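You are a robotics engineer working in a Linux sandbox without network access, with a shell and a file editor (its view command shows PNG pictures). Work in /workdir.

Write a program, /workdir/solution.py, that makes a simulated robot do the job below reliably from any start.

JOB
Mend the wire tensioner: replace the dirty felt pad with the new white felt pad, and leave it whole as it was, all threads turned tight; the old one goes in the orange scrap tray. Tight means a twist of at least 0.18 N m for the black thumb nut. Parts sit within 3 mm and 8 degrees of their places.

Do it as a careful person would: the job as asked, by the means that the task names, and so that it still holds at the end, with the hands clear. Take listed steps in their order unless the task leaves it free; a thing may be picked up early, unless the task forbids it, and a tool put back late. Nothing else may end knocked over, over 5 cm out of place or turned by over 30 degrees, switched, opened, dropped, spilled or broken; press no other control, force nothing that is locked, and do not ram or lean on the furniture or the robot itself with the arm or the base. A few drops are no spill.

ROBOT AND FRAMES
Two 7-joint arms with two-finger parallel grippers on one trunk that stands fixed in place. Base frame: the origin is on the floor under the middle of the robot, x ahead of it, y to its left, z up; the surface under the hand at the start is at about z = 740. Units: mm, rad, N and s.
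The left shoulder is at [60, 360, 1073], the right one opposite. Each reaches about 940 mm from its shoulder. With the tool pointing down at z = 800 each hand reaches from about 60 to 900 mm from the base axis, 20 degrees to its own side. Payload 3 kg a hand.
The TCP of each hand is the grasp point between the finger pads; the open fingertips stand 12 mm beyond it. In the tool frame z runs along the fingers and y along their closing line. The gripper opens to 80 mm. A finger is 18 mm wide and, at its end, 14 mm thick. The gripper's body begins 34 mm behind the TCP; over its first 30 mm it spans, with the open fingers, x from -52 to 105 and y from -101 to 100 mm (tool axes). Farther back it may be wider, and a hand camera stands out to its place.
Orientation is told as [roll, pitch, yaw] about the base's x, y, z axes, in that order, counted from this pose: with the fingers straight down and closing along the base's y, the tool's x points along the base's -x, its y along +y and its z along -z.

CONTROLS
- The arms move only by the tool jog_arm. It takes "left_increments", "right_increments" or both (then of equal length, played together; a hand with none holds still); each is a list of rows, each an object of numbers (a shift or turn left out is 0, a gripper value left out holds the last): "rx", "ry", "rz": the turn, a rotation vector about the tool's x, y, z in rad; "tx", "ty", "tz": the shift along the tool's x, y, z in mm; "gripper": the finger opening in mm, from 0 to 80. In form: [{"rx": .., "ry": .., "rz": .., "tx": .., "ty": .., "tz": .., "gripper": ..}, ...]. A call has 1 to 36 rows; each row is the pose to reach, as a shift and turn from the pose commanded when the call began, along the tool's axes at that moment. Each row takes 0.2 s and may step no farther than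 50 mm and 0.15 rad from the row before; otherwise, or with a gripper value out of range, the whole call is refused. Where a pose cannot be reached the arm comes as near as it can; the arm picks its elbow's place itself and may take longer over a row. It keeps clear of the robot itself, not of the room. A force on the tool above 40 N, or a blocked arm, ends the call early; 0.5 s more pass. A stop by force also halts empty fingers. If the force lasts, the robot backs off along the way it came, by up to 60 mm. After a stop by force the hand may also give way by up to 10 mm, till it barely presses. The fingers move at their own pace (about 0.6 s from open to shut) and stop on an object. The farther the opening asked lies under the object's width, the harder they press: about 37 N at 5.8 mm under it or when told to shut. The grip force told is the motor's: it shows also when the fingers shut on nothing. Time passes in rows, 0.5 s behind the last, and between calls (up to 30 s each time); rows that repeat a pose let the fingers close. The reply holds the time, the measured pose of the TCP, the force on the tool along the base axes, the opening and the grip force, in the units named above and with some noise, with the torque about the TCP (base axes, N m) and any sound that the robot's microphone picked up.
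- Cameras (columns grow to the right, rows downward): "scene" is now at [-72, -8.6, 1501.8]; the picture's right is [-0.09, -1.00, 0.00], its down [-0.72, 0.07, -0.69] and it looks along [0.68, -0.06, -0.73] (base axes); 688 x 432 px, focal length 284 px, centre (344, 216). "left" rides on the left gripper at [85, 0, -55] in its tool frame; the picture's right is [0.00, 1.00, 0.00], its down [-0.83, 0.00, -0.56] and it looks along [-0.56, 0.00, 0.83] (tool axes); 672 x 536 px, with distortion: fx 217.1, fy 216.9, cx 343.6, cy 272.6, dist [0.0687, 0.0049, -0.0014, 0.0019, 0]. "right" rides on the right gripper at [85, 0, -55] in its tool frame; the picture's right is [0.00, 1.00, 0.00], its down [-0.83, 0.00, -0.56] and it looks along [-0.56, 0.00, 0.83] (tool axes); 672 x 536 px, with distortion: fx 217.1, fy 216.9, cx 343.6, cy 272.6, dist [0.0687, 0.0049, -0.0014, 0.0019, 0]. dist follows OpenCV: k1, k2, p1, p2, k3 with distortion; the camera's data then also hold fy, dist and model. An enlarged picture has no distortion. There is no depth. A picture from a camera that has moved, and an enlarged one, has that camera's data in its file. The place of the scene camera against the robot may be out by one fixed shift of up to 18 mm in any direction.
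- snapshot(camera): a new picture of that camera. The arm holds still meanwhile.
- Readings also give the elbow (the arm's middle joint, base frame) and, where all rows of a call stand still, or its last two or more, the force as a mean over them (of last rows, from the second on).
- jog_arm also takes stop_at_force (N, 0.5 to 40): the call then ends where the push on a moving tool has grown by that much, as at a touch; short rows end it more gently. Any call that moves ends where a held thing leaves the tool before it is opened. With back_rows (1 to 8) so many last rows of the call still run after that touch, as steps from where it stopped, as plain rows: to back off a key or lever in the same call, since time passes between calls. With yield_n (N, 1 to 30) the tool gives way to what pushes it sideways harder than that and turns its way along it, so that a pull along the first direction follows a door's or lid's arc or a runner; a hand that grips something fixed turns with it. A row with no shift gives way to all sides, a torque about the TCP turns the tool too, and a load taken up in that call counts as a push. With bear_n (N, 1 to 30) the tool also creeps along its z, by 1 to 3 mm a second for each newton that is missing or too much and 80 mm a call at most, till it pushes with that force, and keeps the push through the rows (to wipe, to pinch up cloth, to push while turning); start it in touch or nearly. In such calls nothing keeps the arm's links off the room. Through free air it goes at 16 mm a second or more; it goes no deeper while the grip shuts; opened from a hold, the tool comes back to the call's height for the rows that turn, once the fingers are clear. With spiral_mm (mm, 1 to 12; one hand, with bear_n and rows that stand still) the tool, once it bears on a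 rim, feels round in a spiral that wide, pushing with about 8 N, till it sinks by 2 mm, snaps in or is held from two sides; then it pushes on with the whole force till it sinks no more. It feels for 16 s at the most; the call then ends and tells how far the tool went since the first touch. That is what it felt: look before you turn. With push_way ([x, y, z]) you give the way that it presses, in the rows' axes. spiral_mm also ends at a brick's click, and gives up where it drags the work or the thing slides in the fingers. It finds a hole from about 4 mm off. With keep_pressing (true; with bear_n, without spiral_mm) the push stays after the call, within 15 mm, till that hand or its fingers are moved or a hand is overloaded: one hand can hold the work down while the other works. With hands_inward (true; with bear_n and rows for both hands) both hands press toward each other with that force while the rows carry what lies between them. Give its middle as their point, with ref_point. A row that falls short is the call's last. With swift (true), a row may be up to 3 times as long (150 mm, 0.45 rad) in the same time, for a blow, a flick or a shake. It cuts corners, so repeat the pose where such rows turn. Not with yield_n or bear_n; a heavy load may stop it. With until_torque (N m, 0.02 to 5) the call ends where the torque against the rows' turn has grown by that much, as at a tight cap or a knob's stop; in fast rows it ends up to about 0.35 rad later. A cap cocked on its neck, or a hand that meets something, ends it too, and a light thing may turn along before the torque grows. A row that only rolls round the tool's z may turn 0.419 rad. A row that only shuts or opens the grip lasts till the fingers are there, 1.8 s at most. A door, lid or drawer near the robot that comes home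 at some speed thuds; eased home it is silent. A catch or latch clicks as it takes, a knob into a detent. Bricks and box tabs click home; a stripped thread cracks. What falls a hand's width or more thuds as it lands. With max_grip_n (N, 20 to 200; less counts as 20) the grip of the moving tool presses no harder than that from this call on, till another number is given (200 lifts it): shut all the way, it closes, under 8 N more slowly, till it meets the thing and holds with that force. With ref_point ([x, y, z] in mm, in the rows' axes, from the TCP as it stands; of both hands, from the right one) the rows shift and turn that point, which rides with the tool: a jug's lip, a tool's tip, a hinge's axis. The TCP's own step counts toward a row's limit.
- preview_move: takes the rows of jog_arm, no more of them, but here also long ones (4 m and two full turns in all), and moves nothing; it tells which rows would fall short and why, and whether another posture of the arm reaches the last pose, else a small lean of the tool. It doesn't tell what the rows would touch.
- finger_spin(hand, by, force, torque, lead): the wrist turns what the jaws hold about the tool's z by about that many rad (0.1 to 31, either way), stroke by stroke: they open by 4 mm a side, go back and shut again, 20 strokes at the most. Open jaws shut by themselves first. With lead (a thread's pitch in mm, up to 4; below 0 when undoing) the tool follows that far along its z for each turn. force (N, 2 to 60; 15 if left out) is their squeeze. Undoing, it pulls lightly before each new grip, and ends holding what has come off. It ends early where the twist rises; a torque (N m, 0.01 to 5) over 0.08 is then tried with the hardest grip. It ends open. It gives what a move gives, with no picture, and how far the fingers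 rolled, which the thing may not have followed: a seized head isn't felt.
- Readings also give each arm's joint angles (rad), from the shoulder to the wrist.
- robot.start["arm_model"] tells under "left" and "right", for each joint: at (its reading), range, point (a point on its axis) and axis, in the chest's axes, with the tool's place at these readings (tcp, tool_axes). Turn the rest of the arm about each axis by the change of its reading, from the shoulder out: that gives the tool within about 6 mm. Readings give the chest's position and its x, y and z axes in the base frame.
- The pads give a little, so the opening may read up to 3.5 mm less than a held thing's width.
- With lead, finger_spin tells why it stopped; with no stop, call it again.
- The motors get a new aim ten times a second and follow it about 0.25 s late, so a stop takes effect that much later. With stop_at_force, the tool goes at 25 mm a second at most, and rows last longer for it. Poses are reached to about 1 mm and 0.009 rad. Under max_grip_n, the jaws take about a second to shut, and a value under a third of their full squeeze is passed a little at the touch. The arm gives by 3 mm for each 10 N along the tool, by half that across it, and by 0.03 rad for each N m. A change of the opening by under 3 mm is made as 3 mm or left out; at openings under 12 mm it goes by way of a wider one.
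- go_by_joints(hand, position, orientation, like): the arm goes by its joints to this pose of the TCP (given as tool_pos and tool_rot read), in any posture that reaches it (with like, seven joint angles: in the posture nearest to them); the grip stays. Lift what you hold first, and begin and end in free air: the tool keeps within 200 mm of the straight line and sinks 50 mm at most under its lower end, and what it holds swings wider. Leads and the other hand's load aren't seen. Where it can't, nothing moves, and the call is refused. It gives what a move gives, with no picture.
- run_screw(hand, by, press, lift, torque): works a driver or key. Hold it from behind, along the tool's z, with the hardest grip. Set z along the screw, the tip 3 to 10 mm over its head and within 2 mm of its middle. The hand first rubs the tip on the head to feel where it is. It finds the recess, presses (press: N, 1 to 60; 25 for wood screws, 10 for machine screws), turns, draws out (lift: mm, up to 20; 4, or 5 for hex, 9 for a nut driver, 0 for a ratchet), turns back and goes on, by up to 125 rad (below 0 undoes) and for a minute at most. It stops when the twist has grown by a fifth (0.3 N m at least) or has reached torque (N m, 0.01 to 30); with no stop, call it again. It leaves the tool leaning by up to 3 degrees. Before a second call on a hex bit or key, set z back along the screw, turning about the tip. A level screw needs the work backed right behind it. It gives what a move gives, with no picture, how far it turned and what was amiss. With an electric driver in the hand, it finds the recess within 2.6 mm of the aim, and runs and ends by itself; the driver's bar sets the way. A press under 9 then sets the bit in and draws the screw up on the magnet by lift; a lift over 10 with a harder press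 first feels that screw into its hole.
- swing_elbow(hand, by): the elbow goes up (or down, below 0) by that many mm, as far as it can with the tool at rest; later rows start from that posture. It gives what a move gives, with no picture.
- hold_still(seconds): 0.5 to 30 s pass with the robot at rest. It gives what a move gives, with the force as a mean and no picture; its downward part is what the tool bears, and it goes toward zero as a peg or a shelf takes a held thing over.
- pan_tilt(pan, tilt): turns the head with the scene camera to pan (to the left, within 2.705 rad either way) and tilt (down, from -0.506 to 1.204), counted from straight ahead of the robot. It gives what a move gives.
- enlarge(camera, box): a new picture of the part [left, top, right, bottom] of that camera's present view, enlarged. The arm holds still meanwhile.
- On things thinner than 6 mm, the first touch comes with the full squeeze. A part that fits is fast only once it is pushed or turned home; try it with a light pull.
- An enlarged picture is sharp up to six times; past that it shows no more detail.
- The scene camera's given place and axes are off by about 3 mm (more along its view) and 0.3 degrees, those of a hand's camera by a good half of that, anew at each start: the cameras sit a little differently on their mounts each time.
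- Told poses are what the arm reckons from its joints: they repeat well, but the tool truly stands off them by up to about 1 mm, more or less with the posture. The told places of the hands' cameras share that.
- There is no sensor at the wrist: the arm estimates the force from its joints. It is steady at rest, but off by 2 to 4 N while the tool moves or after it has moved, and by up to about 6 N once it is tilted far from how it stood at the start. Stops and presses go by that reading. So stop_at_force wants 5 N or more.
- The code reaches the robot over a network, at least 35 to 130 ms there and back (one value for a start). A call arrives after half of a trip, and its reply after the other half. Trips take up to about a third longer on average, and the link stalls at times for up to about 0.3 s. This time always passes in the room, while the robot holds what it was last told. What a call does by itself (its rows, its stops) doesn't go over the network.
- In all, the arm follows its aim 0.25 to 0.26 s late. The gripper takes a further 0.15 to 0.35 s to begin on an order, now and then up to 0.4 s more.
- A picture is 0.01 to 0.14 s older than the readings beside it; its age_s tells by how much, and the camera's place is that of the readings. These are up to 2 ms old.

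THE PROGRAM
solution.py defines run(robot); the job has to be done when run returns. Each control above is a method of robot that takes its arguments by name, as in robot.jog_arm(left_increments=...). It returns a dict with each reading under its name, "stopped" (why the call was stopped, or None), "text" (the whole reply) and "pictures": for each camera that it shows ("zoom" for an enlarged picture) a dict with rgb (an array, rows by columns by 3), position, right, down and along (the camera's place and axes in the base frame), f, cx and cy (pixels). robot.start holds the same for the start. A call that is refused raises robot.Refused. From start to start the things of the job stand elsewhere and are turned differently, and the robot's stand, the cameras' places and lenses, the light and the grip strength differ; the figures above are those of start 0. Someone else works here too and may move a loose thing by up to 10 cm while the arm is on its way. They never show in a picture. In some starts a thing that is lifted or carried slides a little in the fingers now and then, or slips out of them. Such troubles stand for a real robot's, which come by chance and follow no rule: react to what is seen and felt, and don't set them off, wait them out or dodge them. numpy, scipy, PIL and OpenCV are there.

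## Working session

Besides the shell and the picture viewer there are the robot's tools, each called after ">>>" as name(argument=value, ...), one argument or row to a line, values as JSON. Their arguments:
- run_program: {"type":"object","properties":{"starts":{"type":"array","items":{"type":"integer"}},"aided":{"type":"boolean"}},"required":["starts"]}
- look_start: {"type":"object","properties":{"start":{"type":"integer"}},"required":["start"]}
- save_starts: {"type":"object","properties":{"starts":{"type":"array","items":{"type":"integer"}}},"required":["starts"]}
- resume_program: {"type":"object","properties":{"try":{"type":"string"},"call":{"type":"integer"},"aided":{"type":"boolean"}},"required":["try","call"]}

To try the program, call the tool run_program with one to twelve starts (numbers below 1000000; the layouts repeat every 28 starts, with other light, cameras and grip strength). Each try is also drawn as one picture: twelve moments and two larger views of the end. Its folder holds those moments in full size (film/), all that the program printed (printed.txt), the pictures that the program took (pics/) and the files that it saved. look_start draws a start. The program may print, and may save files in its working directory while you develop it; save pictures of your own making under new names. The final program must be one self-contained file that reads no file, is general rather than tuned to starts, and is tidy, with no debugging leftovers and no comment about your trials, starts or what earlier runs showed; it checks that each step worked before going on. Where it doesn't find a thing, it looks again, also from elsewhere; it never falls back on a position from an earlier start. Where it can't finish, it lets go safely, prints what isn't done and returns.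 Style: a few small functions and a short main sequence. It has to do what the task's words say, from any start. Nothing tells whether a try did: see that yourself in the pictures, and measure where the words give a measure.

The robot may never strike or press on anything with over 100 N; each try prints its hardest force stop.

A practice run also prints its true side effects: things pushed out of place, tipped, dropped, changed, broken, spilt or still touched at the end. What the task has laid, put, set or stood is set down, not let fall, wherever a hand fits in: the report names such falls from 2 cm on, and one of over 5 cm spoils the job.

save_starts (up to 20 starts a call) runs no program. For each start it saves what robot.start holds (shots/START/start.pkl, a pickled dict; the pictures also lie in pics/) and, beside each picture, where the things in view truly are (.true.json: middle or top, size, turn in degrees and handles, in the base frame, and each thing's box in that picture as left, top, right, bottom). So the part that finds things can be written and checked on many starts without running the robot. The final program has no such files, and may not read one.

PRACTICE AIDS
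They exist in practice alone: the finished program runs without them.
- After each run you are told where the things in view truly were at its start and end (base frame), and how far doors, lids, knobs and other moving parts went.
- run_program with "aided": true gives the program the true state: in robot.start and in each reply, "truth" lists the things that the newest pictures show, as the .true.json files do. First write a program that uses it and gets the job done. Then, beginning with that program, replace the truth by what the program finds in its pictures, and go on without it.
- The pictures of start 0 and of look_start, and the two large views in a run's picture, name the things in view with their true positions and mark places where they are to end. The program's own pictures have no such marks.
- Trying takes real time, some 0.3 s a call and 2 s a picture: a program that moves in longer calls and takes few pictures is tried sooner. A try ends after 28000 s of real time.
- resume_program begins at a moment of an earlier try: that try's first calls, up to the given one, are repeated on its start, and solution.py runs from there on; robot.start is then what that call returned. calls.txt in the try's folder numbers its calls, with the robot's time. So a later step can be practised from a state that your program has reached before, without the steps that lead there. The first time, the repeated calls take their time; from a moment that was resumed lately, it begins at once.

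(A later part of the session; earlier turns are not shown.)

```bash
cd /workdir; cat > base.py <<'E'
import numpy as np, pickle
from scipy.spatial.transform import Rotation as Rot
R0=np.diag([-1.,1.,-1.])
def rot_of(rpy): return Rot.from_euler('xyz',rpy).as_matrix()@R0
class Arm:
    def __init__(s,robot,side):
        s.r=robot; s.side=side; s.note(robot.start)
    def note(s,rep):
        s.last=rep
        s.p=np.array(rep[s.side+'_tool_pos']); s.R=rot_of(rep[s.side+'_tool_rot']); s.gap=rep[s.side+'_finger_gap']
        return rep
    def jog(s,rows,**k):
        return s.note(s.r.jog_arm(**{s.side+'_increments':rows},**k))
    def rows(s,p,R=None,grip=None,step=40,turn=0.13):
        d=s.R.T@(np.array(p)-s.p)
        w=np.zeros(3) if R is None else Rot.from_matrix(s.R.T@R).as_rotvec()
        n=int(max(1,np.ceil(np.linalg.norm(d)/step),np.ceil(np.linalg.norm(w)/turn)))
        out=[]
        for i in range(1,n+1):
            t=i/n
            r=dict(zip(('tx','ty','tz','rx','ry','rz'),map(float,np.r_[d*t,w*t])))
            if grip is not None: r['gripper']=float(grip)
            out.append(r)
        return out
    def go(s,p,R=None,grip=None,step=40,**k):
        rep=s.jog(s.rows(p,R,grip,step),**k)
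        print('go',np.round(p,1),'->',s.p,rep[s.side+'_tool_rot'],rep[s.side+'_ft_force'],s.gap,rep['stopped'])
        return rep
def truth(rep,name):
    t=rep['truth']
    if isinstance(t,dict): t=t.get('things',t)
    for x in t:
        if x['name']==name and 'centre' in x: return x
E
cat > exp1.py <<'E'
def run(robot):
    print(type(robot.start['truth']), str(robot.start['truth'])[:600])
    a=Arm(robot,'left')
    nut=np.array(truth(robot.start,'black thumb nut')['centre'])
    w=np.array(truth(robot.start,'white felt pad')['centre'])
    rep=a.go([nut[0],nut[1],950],rot_of([0,0,0]))
    print(rep['text']); print(rep.keys(), rep['pictures'].keys())
    robot.snapshot(camera='left')
    r=robot.enlarge(camera='scene',box=[255,100,385,200])
    print(r['text']); print({k:v for k,v in r['pictures']['zoom'].items() if k!='rgb'}, r['pictures']['zoom']['rgb'].shape)
    rep=a.go([nut[0],nut[1],850],rot_of([0,0,0]))
    robot.snapshot(camera='left')
    r=robot.enlarge(camera='left',box=[264,200,424,360])
    print(r['text']); print({k:v for k,v in r['pictures']['zoom'].items() if k!='rgb'}, r['pictures']['zoom']['rgb'].shape)
    rep=a.go([nut[0],nut[1],815],rot_of([0,0,0]))
    robot.snapshot(camera='left')
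    r=robot.enlarge(camera='left',box=[264,240,424,400])
    rep=a.go([nut[0],nut[1],900],rot_of([0,0,0]))
    rep=a.go([w[0],w[1],900],rot_of([0,0,0]))
    rep=a.go([w[0],w[1],790],rot_of([0,0,0]))
    robot.snapshot(camera='left')
    r=robot.enlarge(camera='left',box=[284,240,404,360])
    rep=a.go([w[0],w[1],900],rot_of([0,0,0]))
E
cat base.py exp1.py > solution.py
```

```text
(no output)
```

>>> run_program(
  starts=[0],
  aided=true,
)

```text
start 0: the program ran to its end; ended at 9 s after 15 calls; force stops 0; side effects: none; picture: runs/003_start0/film.png
truly, at the start (base frame, mm): tensioner plate middle [633.0, 72.0, 777.0], turned -41.0 degrees; pink wear disc middle [603.0, 98.0, 770.0], turned -41.0 degrees; white felt pad middle [641.0, 258.0, 750.0], turned -100.0 degrees; brass pressure disc middle [603.0, 98.0, 787.0], turned -41.0 degrees; red spring bush middle [603.0, 98.0, 799.0], turned -41.0 degrees; large wire pulley middle [665.0, 66.0, 774.0], turned -41.0 degrees; small wire pulley middle [676.0, 11.0, 774.0], turned -41.0 degrees; black thumb nut middle [603.0, 98.0, 813.0], turned -41.0 degrees; blue axle cap middle [665.0, 66.0, 788.0], turned -41.0 degrees; blue axle cap middle [676.0, 11.0, 788.0], turned -41.0 degrees; dirty felt pad middle [603.0, 98.0, 778.0], turned -41.0 degrees; orange scrap tray top [646.0, -287.0, 744.0], turned -71.0 degrees; spares board middle [641.0, 258.0, 743.0], turned -100.0 degrees; orange scrap tray middle [646.0, -287.0, 751.0], turned -71.0 degrees; tensioner leaflet middle [910.0, -26.0, 873.0], turned -91.0 degrees; blue work t-shirt middle [919.0, -391.0, 786.0], its own corners (two of the hem, then the upper outer ends) [[1017.0, -434.0, 742.0], [985.0, -416.0, 741.0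], [1016.0, -351.0, 770.0], [1015.0, -366.0, 744.0]], the middle of its top edge [860.0, -369.0, 818.0], 12% lying open
truly, at the end (base frame, mm): tensioner plate middle [633.0, 72.0, 777.0], turned -41.0 degrees; pink wear disc middle [603.0, 98.0, 770.0], turned -41.0 degrees; white felt pad middle [641.0, 258.0, 750.0], turned -100.0 degrees; brass pressure disc middle [603.0, 98.0, 787.0], turned -41.0 degrees; red spring bush middle [603.0, 98.0, 799.0], turned -41.0 degrees; large wire pulley middle [665.0, 66.0, 774.0], turned -41.0 degrees; small wire pulley middle [676.0, 11.0, 774.0], turned -41.0 degrees; black thumb nut middle [603.0, 98.0, 813.0], turned -41.0 degrees; blue axle cap middle [665.0, 66.0, 788.0], turned -41.0 degrees; blue axle cap middle [676.0, 11.0, 788.0], turned -41.0 degrees; dirty felt pad middle [603.0, 98.0, 778.0], turned -41.0 degrees; orange scrap tray top [646.0, -287.0, 744.0], turned -71.0 degrees; spares board middle [641.0, 258.0, 743.0], turned -100.0 degrees; orange scrap tray middle [646.0, -287.0, 751.0], turned -71.0 degrees; tensioner leaflet middle [910.0, -26.0, 873.0], turned -91.0 degrees; blue work t-shirt middle [919.0, -391.0, 786.0], its own corners (two of the hem, then the upper outer ends) [[1017.0, -434.0, 742.0], [985.0, -416.0, 741.0], [1016.0, -351.0, 770.0], [1015.0, -366.0, 744.0]], the middle of its top edge [860.0, -369.0, 818.0], 12% lying open
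ing 
go [603.  98. 950.] -> [603.3  98.  949.8] [0.003, 0.001, 0.002] [0.0, -0.2, 0.0] 80.1 None
time_s: 2.0
left_tool_pos: [603.3, 98.0, 949.8]
left_tool_rot: [0.003, 0.001, 0.002]
left_ft_force: [0.0, -0.2, 0.0]
left_moment: [-0.03, 0.0, 0.05]
left_finger_gap: 80.1
left_grip_force: 0.1
left_joint angles: [0.276, 0.309, 0.183, 1.99, -0.077, 0.85, 0.504]
left_elbow: [222.9, 297.9, 1349.2]
right_tool_pos: [590.9, -194.8, 1015.6]
right_tool_rot: [0.0, 0.0, 0.0]
right_ft_force: [0.4, 1.1, 0.8]
right_moment: [-0.12, 0.06, -0.03]
right_finger_gap: 80.1
right_grip_force: 0.1
right_joint angles: [0.222, 0.084, 0.08, 2.114, -0.009, 0.946, 0.307]
right_elbow: [164.0, -330.0, 1381.0]
left joints allow a turn about the tool's z of: [4.712, -1.571]
chest position: [-0.1, 0.2, 1073.0]
chest axes: [[1.0, 0.0, 0.0], [0.0, 1.0, -0.0002], [0.0, 0.0002, 1.0]]
head pan, tilt: [-0.094, 0.813]
dict_keys(['stopped', 'text', 'time_s', 'left_tool_pos', 'left_tool_rot', 'left_ft_force', 'left_moment', 'left_finger_gap', 'left_grip_force', 'left_joint angles', 'left_elbow', 'right_tool_pos', 'right_tool_rot', 'right_ft_force', 'right_moment', 'right_finger_gap', 'right_grip_force', 'right_joint angles', 'right_elbow', "left joints allow a turn about the tool's z of", 'chest position', 'chest axes', 'head pan, tilt', 'truth', 'pictures']) dict_keys([])
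4.32 times; it has an f, cx and cy of its own
{'position': array([ -72. ,   -8.8, 1501.8]), 'right': array([-9.370e-02, -9.956e-01, -1.000e-04]), 'down': array([-0.7228,  0.0681, -0.6877]), 'along': array([ 0.6847, -0.0643, -0.726 ]), 'f': 1225.9, 'cx': 447.7, 'cy': 501.1, 'age_s': 0.039} (432, 688, 3)
go [603.  98. 850.] -> [602.6  97.6 850.7] [0.0, 0.0, 0.0] [0.0, -1.0, 1.1] 80.1 None
3.39 times; it has an f, cx and cy of its own
{'position': array([517.2,  98.4, 905.3]), 'right': array([1.e-04, 1.e+00, 9.e-04]), 'down': array([ 8.268e-01, -6.000e-04,  5.627e-01]), 'along': array([ 5.627e-01,  7.000e-04, -8.268e-01]), 'f': 735.5, 'cx': 335.1, 'cy': 243.8, 'age_s': 0.026} (538, 672, 3)
go [603.  98. 815.] -> [603.   98.3 814.6] [0.0, 0.0, 0.002] [1.1, -1.1, -0.4] 80.1 None
go [603.  98. 900.] -> [603.1  98.8 899.2] [0.0, 0.0, 0.0] [0.1, -0.6, -2.1] 80.1 None
go [641. 258. 900.] -> [641.9 257.1 900.8] [-0.004, -0.002, -0.004] [0.0, -1.5, 0.3] 80.1 None
go [641. 258. 790.] -> [640.2 257.7 789.9] [0.0, -0.002, -0.002] [0.3, -0.9, -0.4] 80.1 None
go [641. 258. 900.] -> [641.7 258.2 898.9] [0.0, 0.002, 0.005] [-0.1, -1.3, -0.5] 80.1 None
```

```bash
cd /workdir; ls -R runs/003_start0; head -c 1500 runs/003_start0/printed.txt; cat runs/003_start0/calls.txt | cut -c1-200
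```

```text
runs/003_start0:
calls.txt
film
film.png
pics
printed.txt
solution.py

runs/003_start0/film:
00_0s.png
01_0s.png
02_0s.png
03_5s.png
04_5s.png
05_5s.png
06_5s.png
07_5s.png
08_5s.png
09_9s.png
10_9s.png
11_9s.png

runs/003_start0/pics:
000_left.json
000_left.png
000_right.json
000_right.png
000_scene.json
000_scene.png
002_left.json
002_left.png
003_zoom.json
003_zoom.png
005_left.json
005_left.png
006_zoom.json
006_zoom.png
008_left.json
008_left.png
009_zoom.json
009_zoom.png
014_left.json
014_left.png
015_zoom.json
015_zoom.png
<class 'list'> [{'name': 'tensioner plate', 'centre': [633.0, 72.0, 777.0], 'size': [200.0, 90.0, 75.0], 'yaw': -41.0, 'tilt': 0, 'foot_top_z': [740.0, 815.0]}, {'name': 'pink wear disc', 'centre': [603.0, 98.0, 770.0], 'size': [34.0, 34.0, 8.0], 'yaw': -41.0, 'tilt': 0, 'foot_top_z': [766.0, 774.0]}, {'name': 'white felt pad', 'centre': [641.0, 258.0, 750.0], 'size': [38.0, 38.0, 9.0], 'yaw': -100.0, 'tilt': 0, 'foot_top_z': [746.0, 755.0]}, {'name': 'brass pressure disc', 'centre': [603.0, 98.0, 787.0], 'size': [34.0, 34.0, 9.0], 'yaw': -41.0, 'tilt': 0, 'foot_top_z': [783.0, 792.0]}, {'name': 'red spring 
go [603.  98. 950.] -> [603.3  98.  949.8] [0.003, 0.001, 0.002] [0.0, -0.2, 0.0] 80.1 None
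time_s: 2.0
left_tool_pos: [603.3, 98.0, 949.8]
left_tool_rot: [0.003, 0.001, 0.002]
left_ft_force: [0.0, -0.2, 0.0]
left_moment: [-0.03, 0.0, 0.05]
left_finger_gap: 80.1
left_grip_force: 0.1
left_joint angles: [0.276, 0.309, 0.183, 1.99, -0.077, 0.85, 0.504]
left_elbow: [222.9, 297.9, 1349.2]
right_tool_pos: [590.9, -194.8, 1015.6]
right_tool_rot: [0.0, 0.0, 0.0]
right_ft_force: [0.4, 1.1, 0.8]
right_moment: [-0.12, 0.06, -0.03]
right_finger_gap: 80.1
right_grip_force: 0.1
right_joint angles: [0.222, 0.084, 0.08, 2.114, -0.009, 0.946, 0.307]
right_elbow: [164.0, -330.0, 1381.0]
left joints allow a turn about the tool's z of: [4.712, -1.571]
chest position: [-0.1, 0.2, 1073.0]
chest axes: [[1.0, 0.0, 0.0], [0.0, 1.0, -0.0002], [0.0, 0.0002, 1.0]]
head pan, tilt: [-0.094, 0.813]
dic1 2.0 s jog_arm
2 2.0 s snapshot
3 2.1 s enlarge
4 3.2 s jog_arm
5 3.3 s snapshot
6 3.4 s enlarge
7 4.1 s jog_arm
8 4.2 s snapshot
9 4.2 s enlarge
10 5.4 s jog_arm
11 7.0 s jog_arm
12 8.1 s jog_arm
13 8.1 s snapshot
14 8.2 s enlarge
15 9.4 s jog_arm
```

View /workdir/runs/003_start0/film.png

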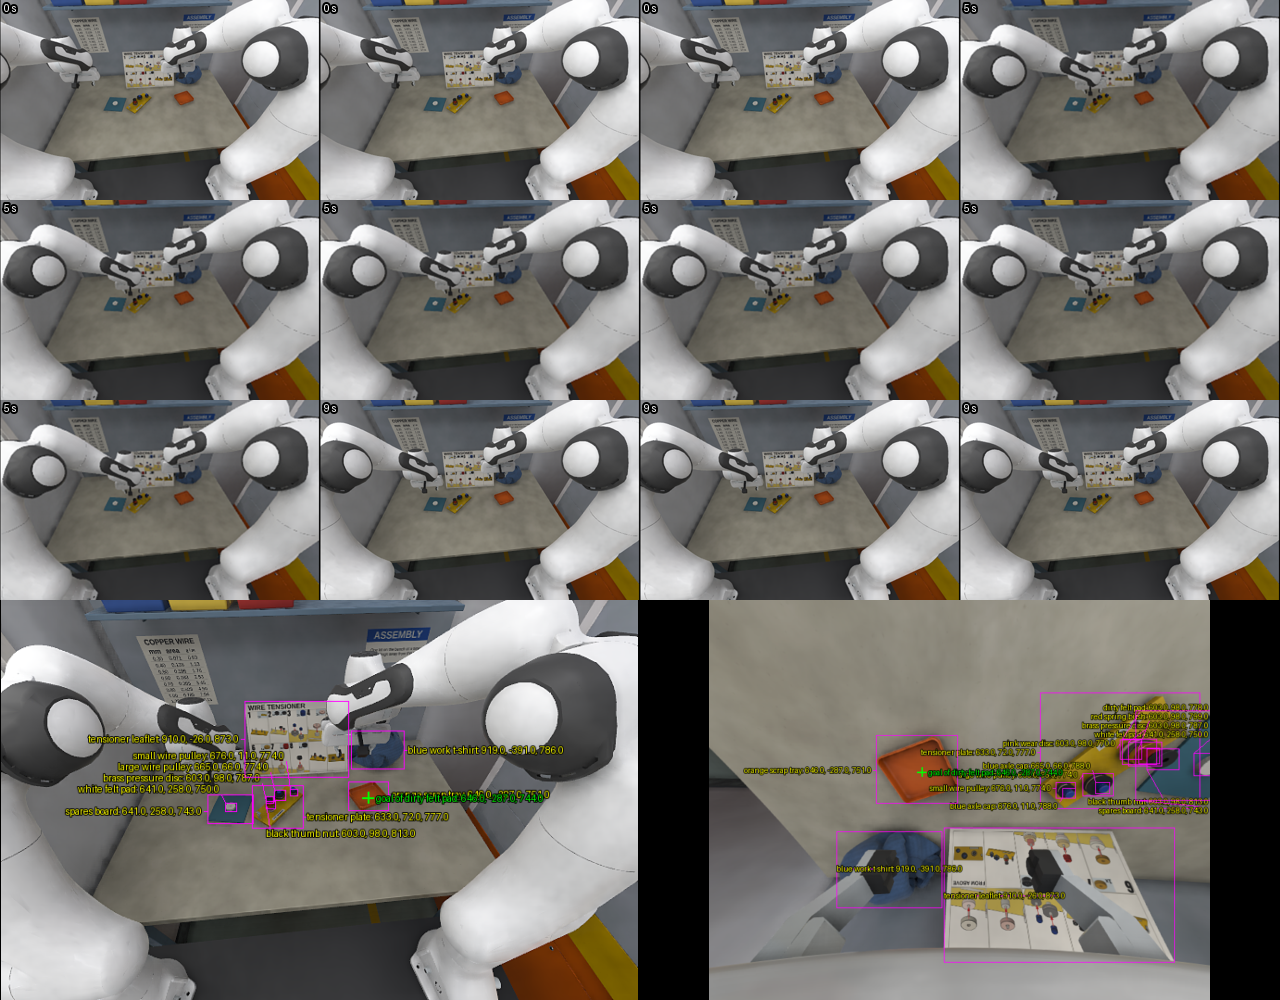

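```bash
cd /workdir; cat > mont.py <<'E'
import sys
from PIL import Image, ImageDraw
def mont(files,out,cols=3,scale=1.0):
    ims=[Image.open(f).convert('RGB') for f in files]
    w=max(i.width for i in ims); h=max(i.height for i in ims)
    M=Image.new('RGB',(w*min(cols,len(ims)),h*((len(ims)+cols-1)//cols)))
    for k,i in enumerate(ims):
        ImageDraw.Draw(i).text((3,3),'/'.join(files[k].split('/')[-3::2]),fill=(255,0,255))
        M.paste(i,(w*(k%cols),h*(k//cols)))
    if scale!=1: M=M.resize((int(M.width*scale),int(M.height*scale)),Image.LANCZOS)
    M.save(out)
if __name__=='__main__':
    mont(sys.argv[3:],'/workdir/pics/m.png',int(sys.argv[1]),float(sys.argv[2]))
E
P=runs/003_start0/pics; python3 mont.py 3 1 $P/003_zoom.png $P/005_left.png $P/006_zoom.png $P/008_left.png $P/009_zoom.png $P/015_zoom.png
```

```text
(no output)
```

View /workdir/pics/m.png

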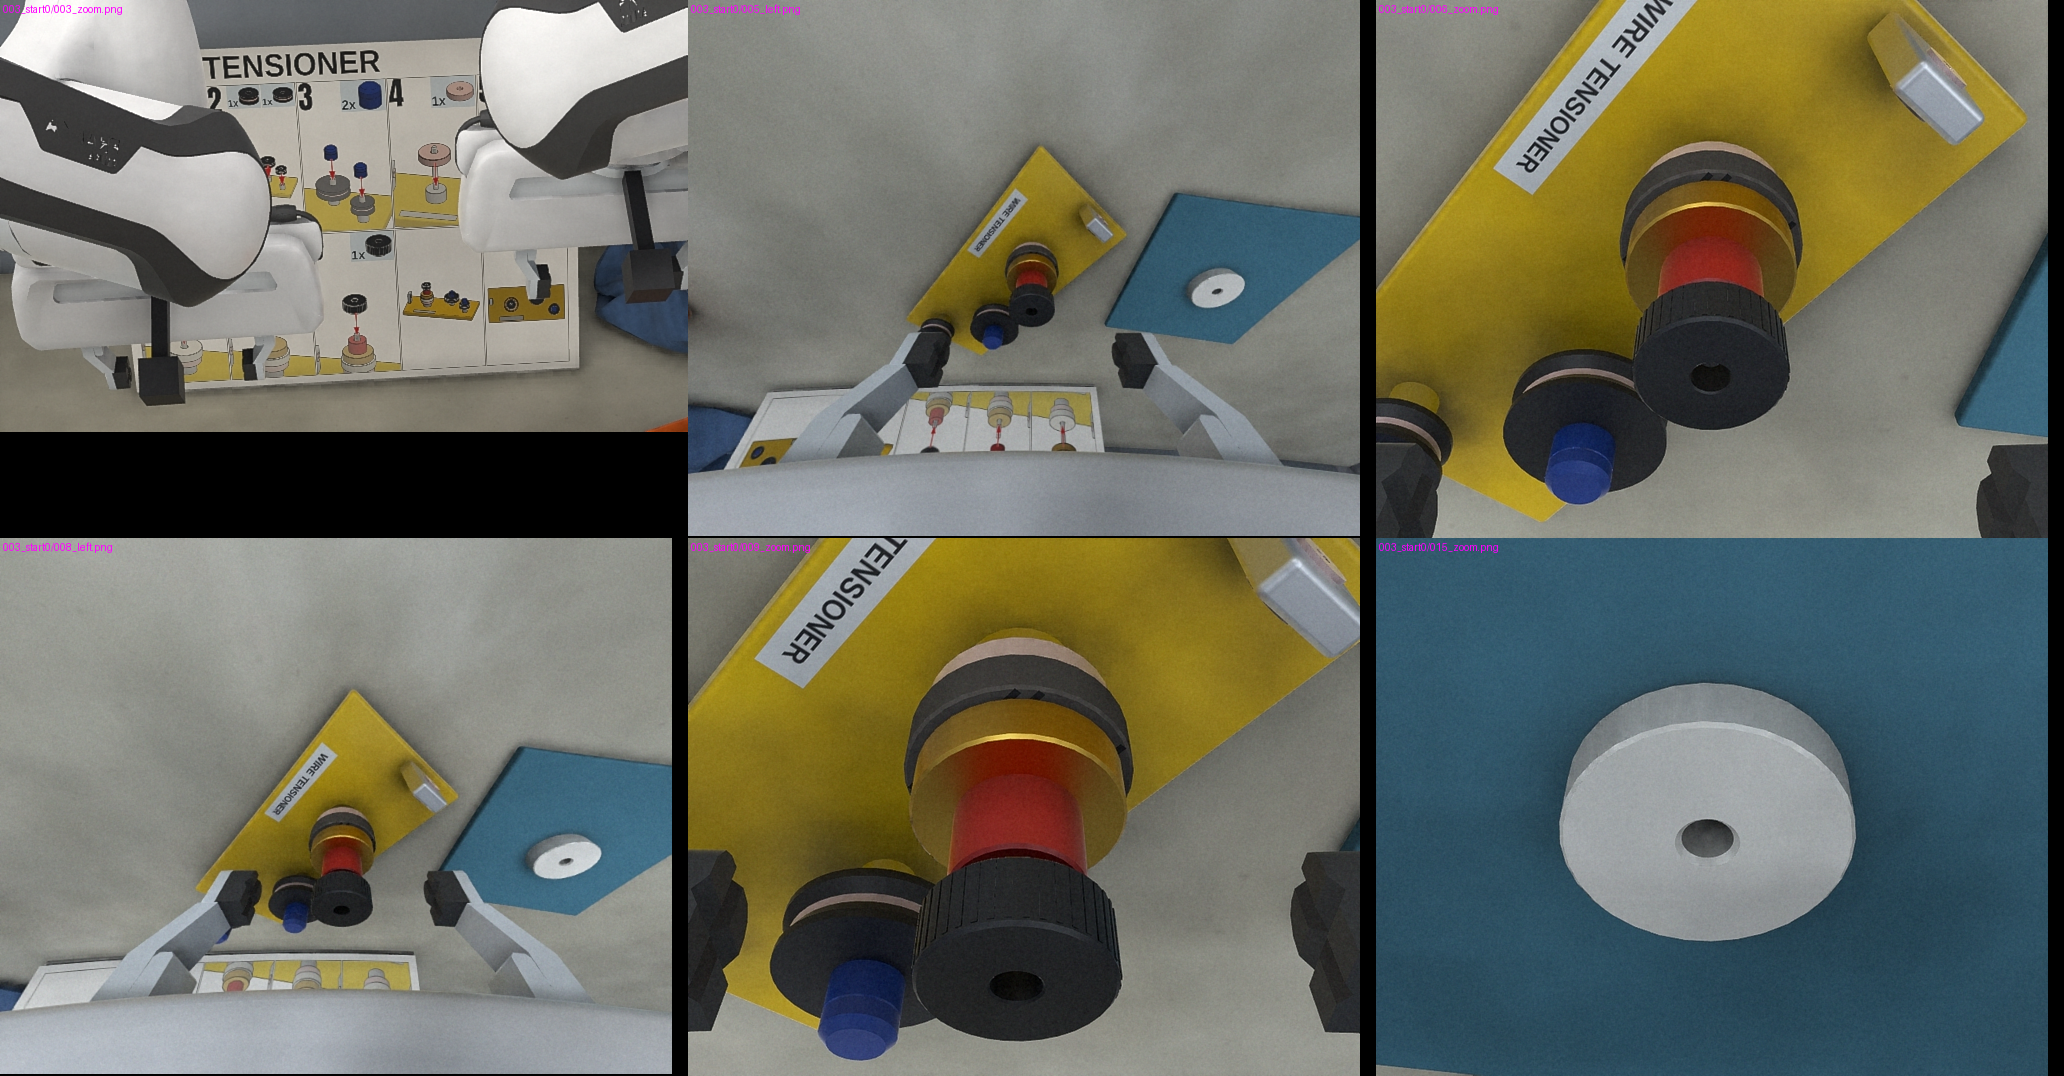

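```bash
cd /workdir; cat >> base.py <<'E'
def short(rep,side='left'):
    import re
    keep=[l for l in rep['text'].split('\n') if not re.match(r'(right_|left_|chest|head|time_s|left joints|right joints)',l)]
    return f"t={rep['time_s']} p={rep[side+'_tool_pos']} r={rep[side+'_tool_rot']} F={rep[side+'_ft_force']} M={rep[side+'_moment']} gap={rep[side+'_finger_gap']} g={rep[side+'_grip_force']} stop={rep['stopped']} {keep}"
def settle(a,p,R,tol=0.2,n=5):
    for i in range(n):
        rows=a.rows(p,R); rep=a.jog(rows+[rows[-1]])
        e=a.p-p; er=Rot.from_matrix(a.R@R.T).as_rotvec()
        print('   settle',i,np.round(e,2),np.round(er,4))
        if np.linalg.norm(e)<tol: break
    return rep
def zoom(a,p,half=30):
    cam_p=a.p+a.R@np.array([85,0,-55.])
    d=a.R.T@(np.array(p)-cam_p)
    z=d@[-0.563,0,0.8265]; u=343.6+217*d[1]/z; v=272.6+217*(d@[-0.8265,0,-0.563])/z
    h=max(217*half/z,45)
    return a.r.enlarge(camera=a.side,box=[int(u-h*1.25),int(v-h),int(u+h*1.25),int(v+h)])
E
cat > exp2.py <<'E'
def run(robot):
    a=Arm(robot,'left'); R=rot_of([0,0,0])
    nut=np.array(truth(robot.start,'black thumb nut')['centre'])
    a.go([nut[0],nut[1],900],R)
    settle(a,np.array([nut[0],nut[1],900]),R)
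    robot.enlarge(camera='left',box=[410,320,500,400])
    rep=a.jog([{'gripper':0}]); print(short(rep))
    robot.enlarge(camera='left',box=[290,320,400,410])
    rep=a.jog([{'gripper':40}]); print(short(rep))
    settle(a,np.array([nut[0],nut[1],819.5]),R)
    zoom(a,nut)
    rep=a.jog([{'gripper':0}],max_grip_n=25); print(short(rep))
    zoom(a,nut)
    for i in range(4):
        rep=a.note(robot.finger_spin(hand='left',by=-20,force=25,lead=-1.0)); print(short(rep))
        r=zoom(a,nut+[0,0,5])
        print(truth(r,'black thumb nut'),truth(r,'tensioner plate'))
        if a.gap<28 and 'off' in rep['text']: break
E
cat base.py exp2.py > solution.py
```

```text
(no output)
```

>>> run_program(
  starts=[0],
  aided=true,
)

```text
start 0: the program ran to its end; ended at 206 s after 24 calls; force stops 0; side effects: wt nut is still touched; picture: runs/004_start0/film.png
truly, at the start (base frame, mm): tensioner plate middle [633.0, 72.0, 777.0], turned -41.0 degrees; pink wear disc middle [603.0, 98.0, 770.0], turned -41.0 degrees; white felt pad middle [641.0, 258.0, 750.0], turned -100.0 degrees; brass pressure disc middle [603.0, 98.0, 787.0], turned -41.0 degrees; red spring bush middle [603.0, 98.0, 799.0], turned -41.0 degrees; large wire pulley middle [665.0, 66.0, 774.0], turned -41.0 degrees; small wire pulley middle [676.0, 11.0, 774.0], turned -41.0 degrees; black thumb nut middle [603.0, 98.0, 813.0], turned -41.0 degrees; blue axle cap middle [665.0, 66.0, 788.0], turned -41.0 degrees; blue axle cap middle [676.0, 11.0, 788.0], turned -41.0 degrees; dirty felt pad middle [603.0, 98.0, 778.0], turned -41.0 degrees; orange scrap tray top [646.0, -287.0, 744.0], turned -71.0 degrees; spares board middle [641.0, 258.0, 743.0], turned -100.0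 degrees; orange scrap tray middle [646.0, -287.0, 751.0], turned -71.0 degrees; tensioner leaflet middle [910.0, -26.0, 873.0], turned -91.0 degrees; blue work t-shirt middle [919.0, -391.0, 786.0], its own corners (two of the hem, then the upper outer ends) [[1017.0, -434.0, 742.0], [985.0, -416.0, 741.0], [1016.0, -351.0, 770.0], [1015.0, -366.0, 744.0]], the middle of its top edge [860.0, -369.0, 818.0], 12% lying open
truly, at the end (base frame, mm): tensioner plate middle [633.0, 72.0, 777.0], turned -41.0 degrees; pink wear disc middle [603.0, 98.0, 770.0], turned -41.0 degrees; white felt pad middle [641.0, 258.0, 750.0], turned -100.0 degrees; brass pressure disc middle [603.0, 98.0, 787.0], turned -41.0 degrees; red spring bush middle [603.0, 98.0, 799.0], turned -41.0 degrees; large wire pulley middle [665.0, 66.0, 774.0], turned -41.0 degrees; small wire pulley middle [676.0, 11.0, 774.0], turned -41.0 degrees; black thumb nut middle [603.0, 98.0, 824.0], turned 78.0 degrees; blue axle cap middle [665.0, 66.0, 788.0], turned -41.0 degrees; blue axle cap middle [676.0, 11.0, 788.0], turned -41.0 degrees; dirty felt pad middle [603.0, 98.0, 778.0], turned -41.0 degrees; orange scrap tray top [646.0, -287.0, 744.0], turned -71.0 degrees; spares board middle [641.0, 258.0, 743.0], turned -100.0 degrees; orange scrap tray middle [646.0, -287.0, 751.0], turned -71.0 degrees; tensioner leaflet middle [910.0, -26.0, 873.0], turned -91.0 degrees; blue work t-shirt middle [919.0, -391.0, 786.0], its own corners (two of the hem, then the upper outer ends) [[1017.0, -434.0, 742.0], [985.0, -416.0, 741.0], [1016.0, -351.0, 770.0], [1015.0, -366.0, 744.0]], the middle of its top edge [860.0, -369.0, 818.0], 12% lying open
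go [603.  98. 900.] -> [602.8  98.2 900.8] [0.003, 0.0, 0.002] [-1.4, -1.1, -1.4] 80.1 None
   settle 0 [-0.3  0.5 -0.5] [0. 0. 0.]
   settle 1 [ 0.7 -0.7 -0.5] [0. 0. 0.]
   settle 2 [-0.2  0.3  0.7] [0. 0. 0.]
   settle 3 [-0.4 -0.8 -0.6] [0. 0. 0.]
   settle 4 [ 0.5  0.8 -0.2] [0. 0. 0.]
t=8.5 p=[603.5, 98.7, 899.9] r=[0.0, 0.0, 0.0] F=[0.4, 0.7, -0.3] M=[-0.27, -0.06, 0.02] gap=0.0 g=28.6 stop=None []
t=9.9 p=[603.5, 98.7, 899.9] r=[0.0, 0.0, 0.0] F=[0.4, 0.9, -0.3] M=[-0.28, -0.06, 0.02] gap=40.0 g=0.1 stop=None []
   settle 0 [-0.2  0.1 -0.5] [0. 0. 0.]
   settle 1 [-0.1 -1.   0.6] [0. 0. 0.]
   settle 2 [ 0.2  0.5 -0.4] [0. 0. 0.]
   settle 3 [0.1 0.4 0.5] [0. 0. 0.]
   settle 4 [-0.3 -0.7 -0.5] [0. 0. 0.]
t=16.9 p=[602.9, 98.2, 819.2] r=[0.002, 0.0, 0.0] F=[-0.4, 2.1, 0.3] M=[0.13, 0.08, -0.01] gap=25.3 g=21.5 stop=None []
t=83.0 p=[602.7, 98.2, 822.7] r=[-0.008, 0.003, 1.932] F=[-0.3, -0.5, -1.6] M=[0.02, 0.2, -0.18] gap=40.0 g=0.2 stop=None ['fingers rolled: -14.486', 'strokes: 6']
{'name': 'black thumb nut', 'centre': [603.0, 98.0, 815.0], 'size': [26.0, 26.0, 14.0], 'yaw': 73.0, 'tilt': 0, 'foot_top_z': [808.0, 822.0]} {'name': 'tensioner plate', 'centre': [633.0, 72.0, 777.0], 'size': [200.0, 90.0, 75.0], 'yaw': -41.0, 'tilt': 0, 'foot_top_z': [740.0, 815.0]}
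t=145.8 p=[603.0, 98.3, 825.9] r=[0.005, -0.002, 1.937] F=[0.1, -0.5, -0.6] M=[-0.02, 0.1, -0.11] gap=38.9 g=0.0 stop=None ['fingers rolled: -12.566', 'strokes: 5']
{'name': 'black thumb nut', 'centre': [603.0, 98.0, 817.0], 'size': [26.0, 26.0, 14.0], 'yaw': 77.0, 'tilt': 0, 'foot_top_z': [810.0, 824.0]} {'name': 'tensioner plate', 'centre': [633.0, 72.0, 777.0], 'size': [200.0, 90.0, 75.0], 'yaw': -41.0, 'tilt': 0, 'foot_top_z': [740.0, 815.0]}
t=205.5 p=[603.1, 97.9, 833.7] r=[-0.002, 0.007, 1.944] F=[-0.9, -0.2, -0.3] M=[0.02, -0.07, -0.01] gap=25.1 g=21.7 stop=it has come off its thread and is still held ['fingers rolled: -12.566', 'strokes: 5', 'stopped: it has come off its thread and is still held']
{'name': 'black thumb nut', 'centre': [603.0, 98.0, 824.0], 'size': [26.0, 26.0, 14.0], 'yaw': 78.0, 'tilt': 0, 'foot_top_z': [817.0, 831.0]} {'name': 'tensioner plate', 'centre': [633.0, 72.0, 777.0], 'size': [200.0, 90.0, 75.0], 'yaw': -41.0, 'tilt': 0, 'foot_top_z': [740.0, 815.0]}
```

```bash
cd /workdir; P=runs/004_start0/pics; ls $P; python3 mont.py 3 1 $(ls $P/*zoom.png | sed -n '1,4p;6,7p')
```

```text
000_left.json
000_left.png
000_right.json
000_right.png
000_scene.json
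000_scene.png
008_zoom.json
008_zoom.png
010_zoom.json
010_zoom.png
018_zoom.json
018_zoom.png
021_zoom.json
021_zoom.png
024_zoom.json
024_zoom.png
027_zoom.json
027_zoom.png
030_zoom.json
030_zoom.png
```

View /workdir/pics/m.png

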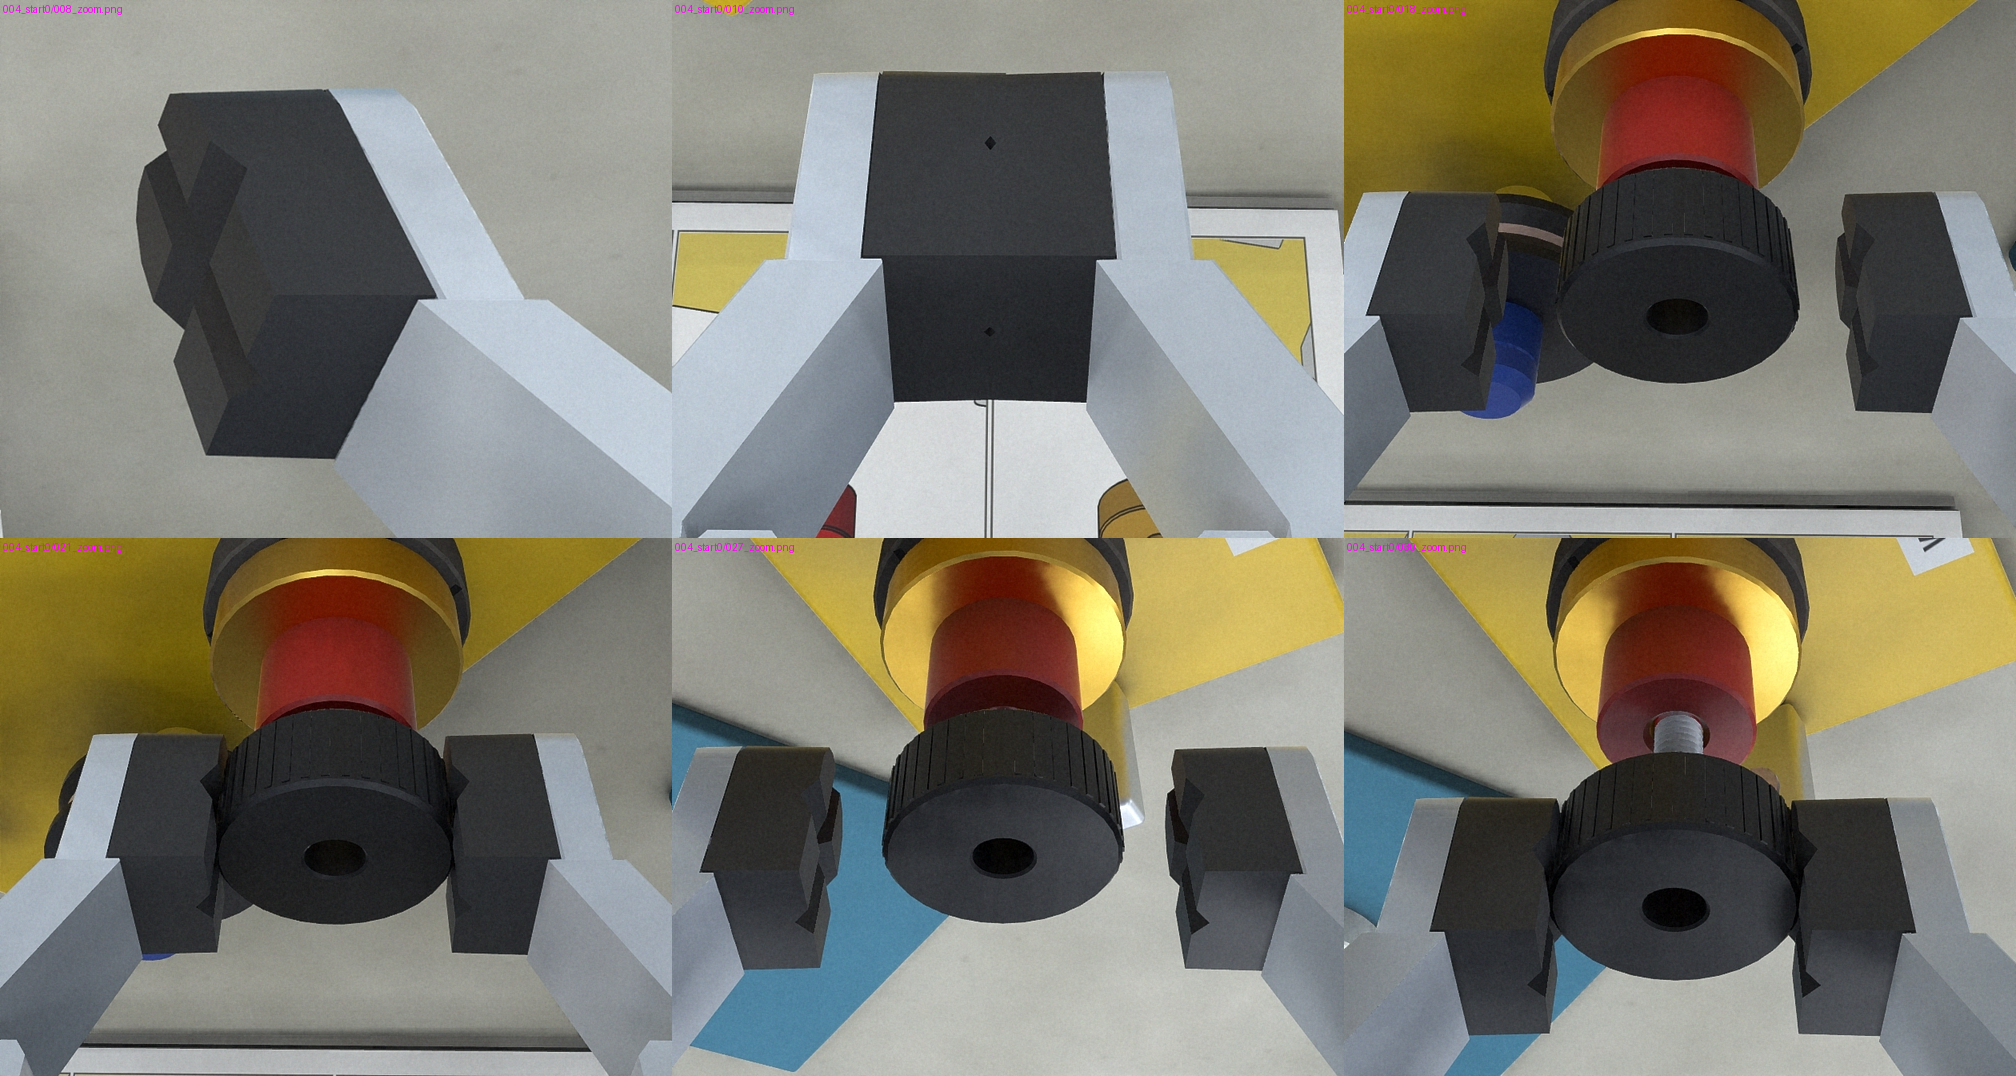

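```bash
cd /workdir; cat runs/004_start0/calls.txt | tail -8; python3 - <<'E'
import json,numpy as np
c=json.load(open('/workdir/runs/004_start0/pics/010_zoom.json')); print(c)
tcp=np.array([603.5, 98.7, 899.9])
def ray(u,v): return np.array(c['along'])+np.array(c['right'])*(u-c['cx'])/c['f']+np.array(c['down'])*(v-c['cy'])/c['f']
o=np.array(c['position'])-tcp
print(o)
for nm,(u,v),x in [('tip',(318,73),-9),('topfront',(318,257),-9),('topback',(318,402),9),('tipL',(142,73),-9),('tipR',(496,73),-9),('padL',(190,257),-9),('padR',(444,257),-9),('dia',(318,143),-9)]:
    d=ray(u,v); t=(x-o[0])/d[0]; print(nm,o+t*d)
E
cat > exp3.py <<'E'
def mv(a,p,R=None,grip=None,step=40,**k):
    rows=a.rows(p,R,grip,step); rep=a.jog(rows+[rows[-1]],**k); print('mv',np.round(p,1),short(rep,a.side)); return rep
def grip(a,g,**k):
    rep=a.jog([{'gripper':g}],**k); print('grip',short(rep,a.side)); return rep
def tr(r,*names):
    for n in names: print('     T',truth(r,n))
def run(robot):
    a=Arm(robot,'left'); R=rot_of([0,0,0])
    post=np.array([603,98.])
    spots={'black thumb nut':[520,200],'red spring bush':[520,260],'brass pressure disc':[520,320]}
    mv(a,np.r_[post,850]); mv(a,np.r_[post,850],R)
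    zoom(a,np.r_[post,830])
    s=spots['black thumb nut']
    mv(a,np.r_[s,850],R); mv(a,np.r_[s,765],R)
    mv(a,np.r_[s,750],R,step=2,stop_at_force=5)
    grip(a,45); r=zoom(a,np.r_[s,745]); tr(r,'black thumb nut')
    mv(a,np.r_[s,850],R)
    for name,zb in [('red spring bush',792),('brass pressure disc',783)]:
        mv(a,np.r_[post,850],R,grip=55); mv(a,np.r_[post,zb+13],R)
        zoom(a,np.r_[post,zb+7])
        grip(a,0,max_grip_n=25)
        zoom(a,np.r_[post,zb+7])
        mv(a,np.r_[post,zb+13+35],R,step=5)
        r=zoom(a,np.r_[post,zb+30]); tr(r,name)
        s=spots[name]
        mv(a,np.r_[s,850],R); mv(a,np.r_[s,760],R)
        mv(a,np.r_[s,745],R,step=2,stop_at_force=5)
        grip(a,55); r=zoom(a,np.r_[s,745]); tr(r,name)
        mv(a,np.r_[s,850],R)
    mv(a,[520,330,950],R)
    a=Arm(robot,'right'); name='dirty felt pad'; zb=774
    mv(a,np.r_[post,900],R,grip=55); mv(a,np.r_[post,830],R); mv(a,np.r_[post,zb+12],R)
    zoom(a,np.r_[post,zb+7])
    grip(a,0,max_grip_n=20)
    zoom(a,np.r_[post,zb+7])
    mv(a,np.r_[post,zb+13+50],R,step=5)
    r=zoom(a,np.r_[post,zb+45]); tr(r,name)
    s=[646,-287]
    mv(a,np.r_[s,850],R); mv(a,np.r_[s,765],R)
    mv(a,np.r_[s,750],R,step=2,stop_at_force=5)
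    grip(a,50); r=zoom(a,np.r_[s,745],60); tr(r,name)
    mv(a,np.r_[s,950],R)
E
cat base.py exp3.py > solution.py
```

```text
17 16.9 s jog_arm
18 17.0 s enlarge
19 83.0 s finger_spin
20 83.0 s enlarge
21 145.8 s finger_spin
22 145.8 s enlarge
23 205.5 s finger_spin
24 205.5 s enlarge
{'position': [517.6, 99.3, 954.6], 'right': [-0.0004, 1.0, 0.0006], 'down': [0.8265, -0.0, 0.563], 'along': [0.563, 0.0007, -0.8265], 'f': 1335.5, 'cx': 328.0, 'cy': -289.2, 'age_s': 0.037}
[-85.9   0.6  54.7]
tip [ -9.          -0.06312564 -11.12707132]
topfront [-9.          0.02068007  3.81232201]
topback [ 9.         -0.05016928  3.44390099]
tipL [ -9.         -12.93681169 -11.13038755]
tipR [ -9.          12.95860616 -11.12371696]
padL [-9.         -8.15894985  3.80957934]
padR [-9.          8.07318315  3.81502206]
dia [-9.         -0.02853453 -4.96078264]
```

>>> resume_program(
  try="004_start0",
  call=24,
  aided=true,
)

```text
start 0: the program ran to its end; ended at 267 s after 50 calls; force stops 0; side effects: none; picture: runs/005_start0/film.png
truly, at the start (base frame, mm): tensioner plate middle [633.0, 72.0, 777.0], turned -41.0 degrees; pink wear disc middle [603.0, 98.0, 770.0], turned -41.0 degrees; white felt pad middle [641.0, 258.0, 750.0], turned -100.0 degrees; brass pressure disc middle [603.0, 98.0, 787.0], turned -41.0 degrees; red spring bush middle [603.0, 98.0, 799.0], turned -41.0 degrees; large wire pulley middle [665.0, 66.0, 774.0], turned -41.0 degrees; small wire pulley middle [676.0, 11.0, 774.0], turned -41.0 degrees; black thumb nut middle [603.0, 98.0, 813.0], turned -41.0 degrees; blue axle cap middle [665.0, 66.0, 788.0], turned -41.0 degrees; blue axle cap middle [676.0, 11.0, 788.0], turned -41.0 degrees; dirty felt pad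 middle [603.0, 98.0, 778.0], turned -41.0 degrees; orange scrap tray top [646.0, -287.0, 744.0], turned -71.0 degrees; spares board middle [641.0, 258.0, 743.0], turned -100.0 degrees; orange scrap tray middle [646.0, -287.0, 751.0], turned -71.0 degrees; tensioner leaflet middle [910.0, -26.0, 873.0], turned -91.0 degrees; blue work t-shirt middle [919.0, -391.0, 786.0], its own corners (two of the hem, then the upper outer ends) [[1017.0, -434.0, 742.0], [985.0, -416.0, 741.0], [1016.0, -351.0, 770.0], [1015.0, -366.0, 744.0]], the middle of its top edge [860.0, -369.0, 818.0], 12% lying open
truly, at the end (base frame, mm): tensioner plate middle [633.0, 72.0, 777.0], turned -41.0 degrees; pink wear disc middle [603.0, 98.0, 770.0], turned -41.0 degrees; white felt pad middle [641.0, 258.0, 750.0], turned -100.0 degrees; brass pressure disc middle [520.0, 319.0, 744.0], turned -41.0 degrees; red spring bush middle [520.0, 261.0, 747.0], turned -40.0 degrees; large wire pulley middle [665.0, 66.0, 774.0], turned -41.0 degrees; small wire pulley middle [676.0, 11.0, 774.0], turned -41.0 degrees; black thumb nut middle [521.0, 200.0, 747.0], turned -33.0 degrees; blue axle cap middle [665.0, 66.0, 788.0], turned -41.0 degrees; blue axle cap middle [676.0, 11.0, 788.0], turned -41.0 degrees; dirty felt pad middle [646.0, -290.0, 748.0], turned -40.0 degrees; orange scrap tray top [647.0, -290.0, 744.0], turned -71.0 degrees; orange scrap tray middle [647.0, -290.0, 751.0], turned -71.0 degrees; spares board middle [641.0, 258.0, 743.0], turned -100.0 degrees; blue work t-shirt middle [919.0, -391.0, 786.0], its own corners (two of the hem, then the upper outer ends) [[1017.0, -434.0, 742.0], [985.0, -416.0, 741.0], [1016.0, -351.0, 770.0], [1015.0, -366.0, 744.0]], the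 middle of its top edge [860.0, -369.0, 818.0], 12% lying open; tensioner leaflet middle [910.0, -26.0, 873.0], turned -91.0 degrees
7, 0.0] gap=55.4 g=0.0 stop=None []
     T {'name': 'brass pressure disc', 'centre': [520.0, 319.0, 744.0], 'size': [34.0, 34.0, 9.0], 'yaw': -41.0, 'tilt': 0, 'foot_top_z': [740.0, 749.0]}
mv [520 320 850] t=247.2 p=[519.7, 321.4, 849.8] r=[-0.005, 0.003, 0.007] F=[0.2, -1.2, 0.5] M=[0.12, 0.02, -0.06] gap=55.4 g=0.0 stop=None []
mv [520 330 950] t=248.5 p=[519.9, 329.6, 950.0] r=[0.005, 0.0, -0.002] F=[0.1, 0.2, -0.7] M=[0.13, 0.01, 0.0] gap=55.4 g=0.0 stop=None []
mv [603.  98. 900.] t=251.0 p=[603.5, 97.7, 899.5] r=[-0.002, 0.0, 0.0] F=[0.4, -0.5, 0.4] M=[0.17, 0.1, 0.08] gap=55.0 g=0.1 stop=None []
mv [603.  98. 830.] t=252.2 p=[602.7, 98.3, 830.6] r=[-0.002, 0.0, 0.0] F=[1.5, -0.5, 1.7] M=[0.1, 0.13, -0.02] gap=55.0 g=0.1 stop=None []
mv [603.  98. 786.] t=253.3 p=[602.6, 98.0, 786.0] r=[-0.002, 0.0, 0.0] F=[0.1, -0.5, 0.3] M=[0.07, 0.05, 0.07] gap=55.0 g=0.1 stop=None []
grip t=255.3 p=[603.1, 98.2, 786.1] r=[0.007, 0.0, 0.002] F=[0.1, 0.1, 0.8] M=[-0.01, 0.06, -0.02] gap=31.9 g=18.3 stop=None []
mv [603.  98. 837.] t=258.3 p=[602.9, 98.2, 836.3] r=[-0.002, 0.0, 0.002] F=[1.7, 1.3, 0.1] M=[0.04, 0.22, 0.01] gap=31.2 g=17.2 stop=None []
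     T {'name': 'dirty felt pad', 'centre': [603.0, 98.0, 829.0], 'size': [38.0, 38.0, 9.0], 'yaw': -40.0, 'tilt': 0, 'foot_top_z': [824.0, 834.0]}
mv [ 646 -287  850] t=261.3 p=[644.5, -287.4, 850.9] r=[-0.003, 0.002, -0.004] F=[-0.1, -0.1, 1.1] M=[0.06, -0.03, -0.02] gap=31.2 g=17.6 stop=None []
mv [ 646 -287  765] t=262.6 p=[646.0, -286.3, 764.8] r=[-0.003, 0.0, -0.004] F=[0.0, 0.6, 0.9] M=[0.01, 0.07, -0.04] gap=31.2 g=17.2 stop=None []
mv [ 646 -287  750] t=264.7 p=[646.2, -287.5, 756.0] r=[0.005, 0.0, 0.005] F=[-0.2, 0.4, 1.6] M=[-0.04, -0.01, 0.07] gap=31.2 g=16.7 stop=stopped in row 7 (right hand): the force on the tool changed by as much as was asked; the commanded pose now lies on the row's line, as far along as the tool got ["stopped in row 7 (right hand): the force on the tool changed by as much as was asked; the commanded pose now lies on the row's line, as far along as the tool got"]
grip t=265.6 p=[646.2, -287.5, 756.1] r=[0.005, 0.0, 0.005] F=[0.0, 0.8, 1.2] M=[-0.03, -0.01, 0.08] gap=50.2 g=0.1 stop=None []
     T {'name': 'dirty felt pad', 'centre': [646.0, -290.0, 748.0], 'size': [38.0, 38.0, 9.0], 'yaw': -40.0, 'tilt': 0, 'foot_top_z': [744.0, 753.0]}
mv [ 646 -287  950] t=267.4 p=[645.3, -286.3, 949.8] r=[-0.002, -0.002, -0.002] F=[0.8, -0.2, 1.8] M=[0.05, 0.13, -0.02] gap=50.4 g=0.0 stop=None []
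```

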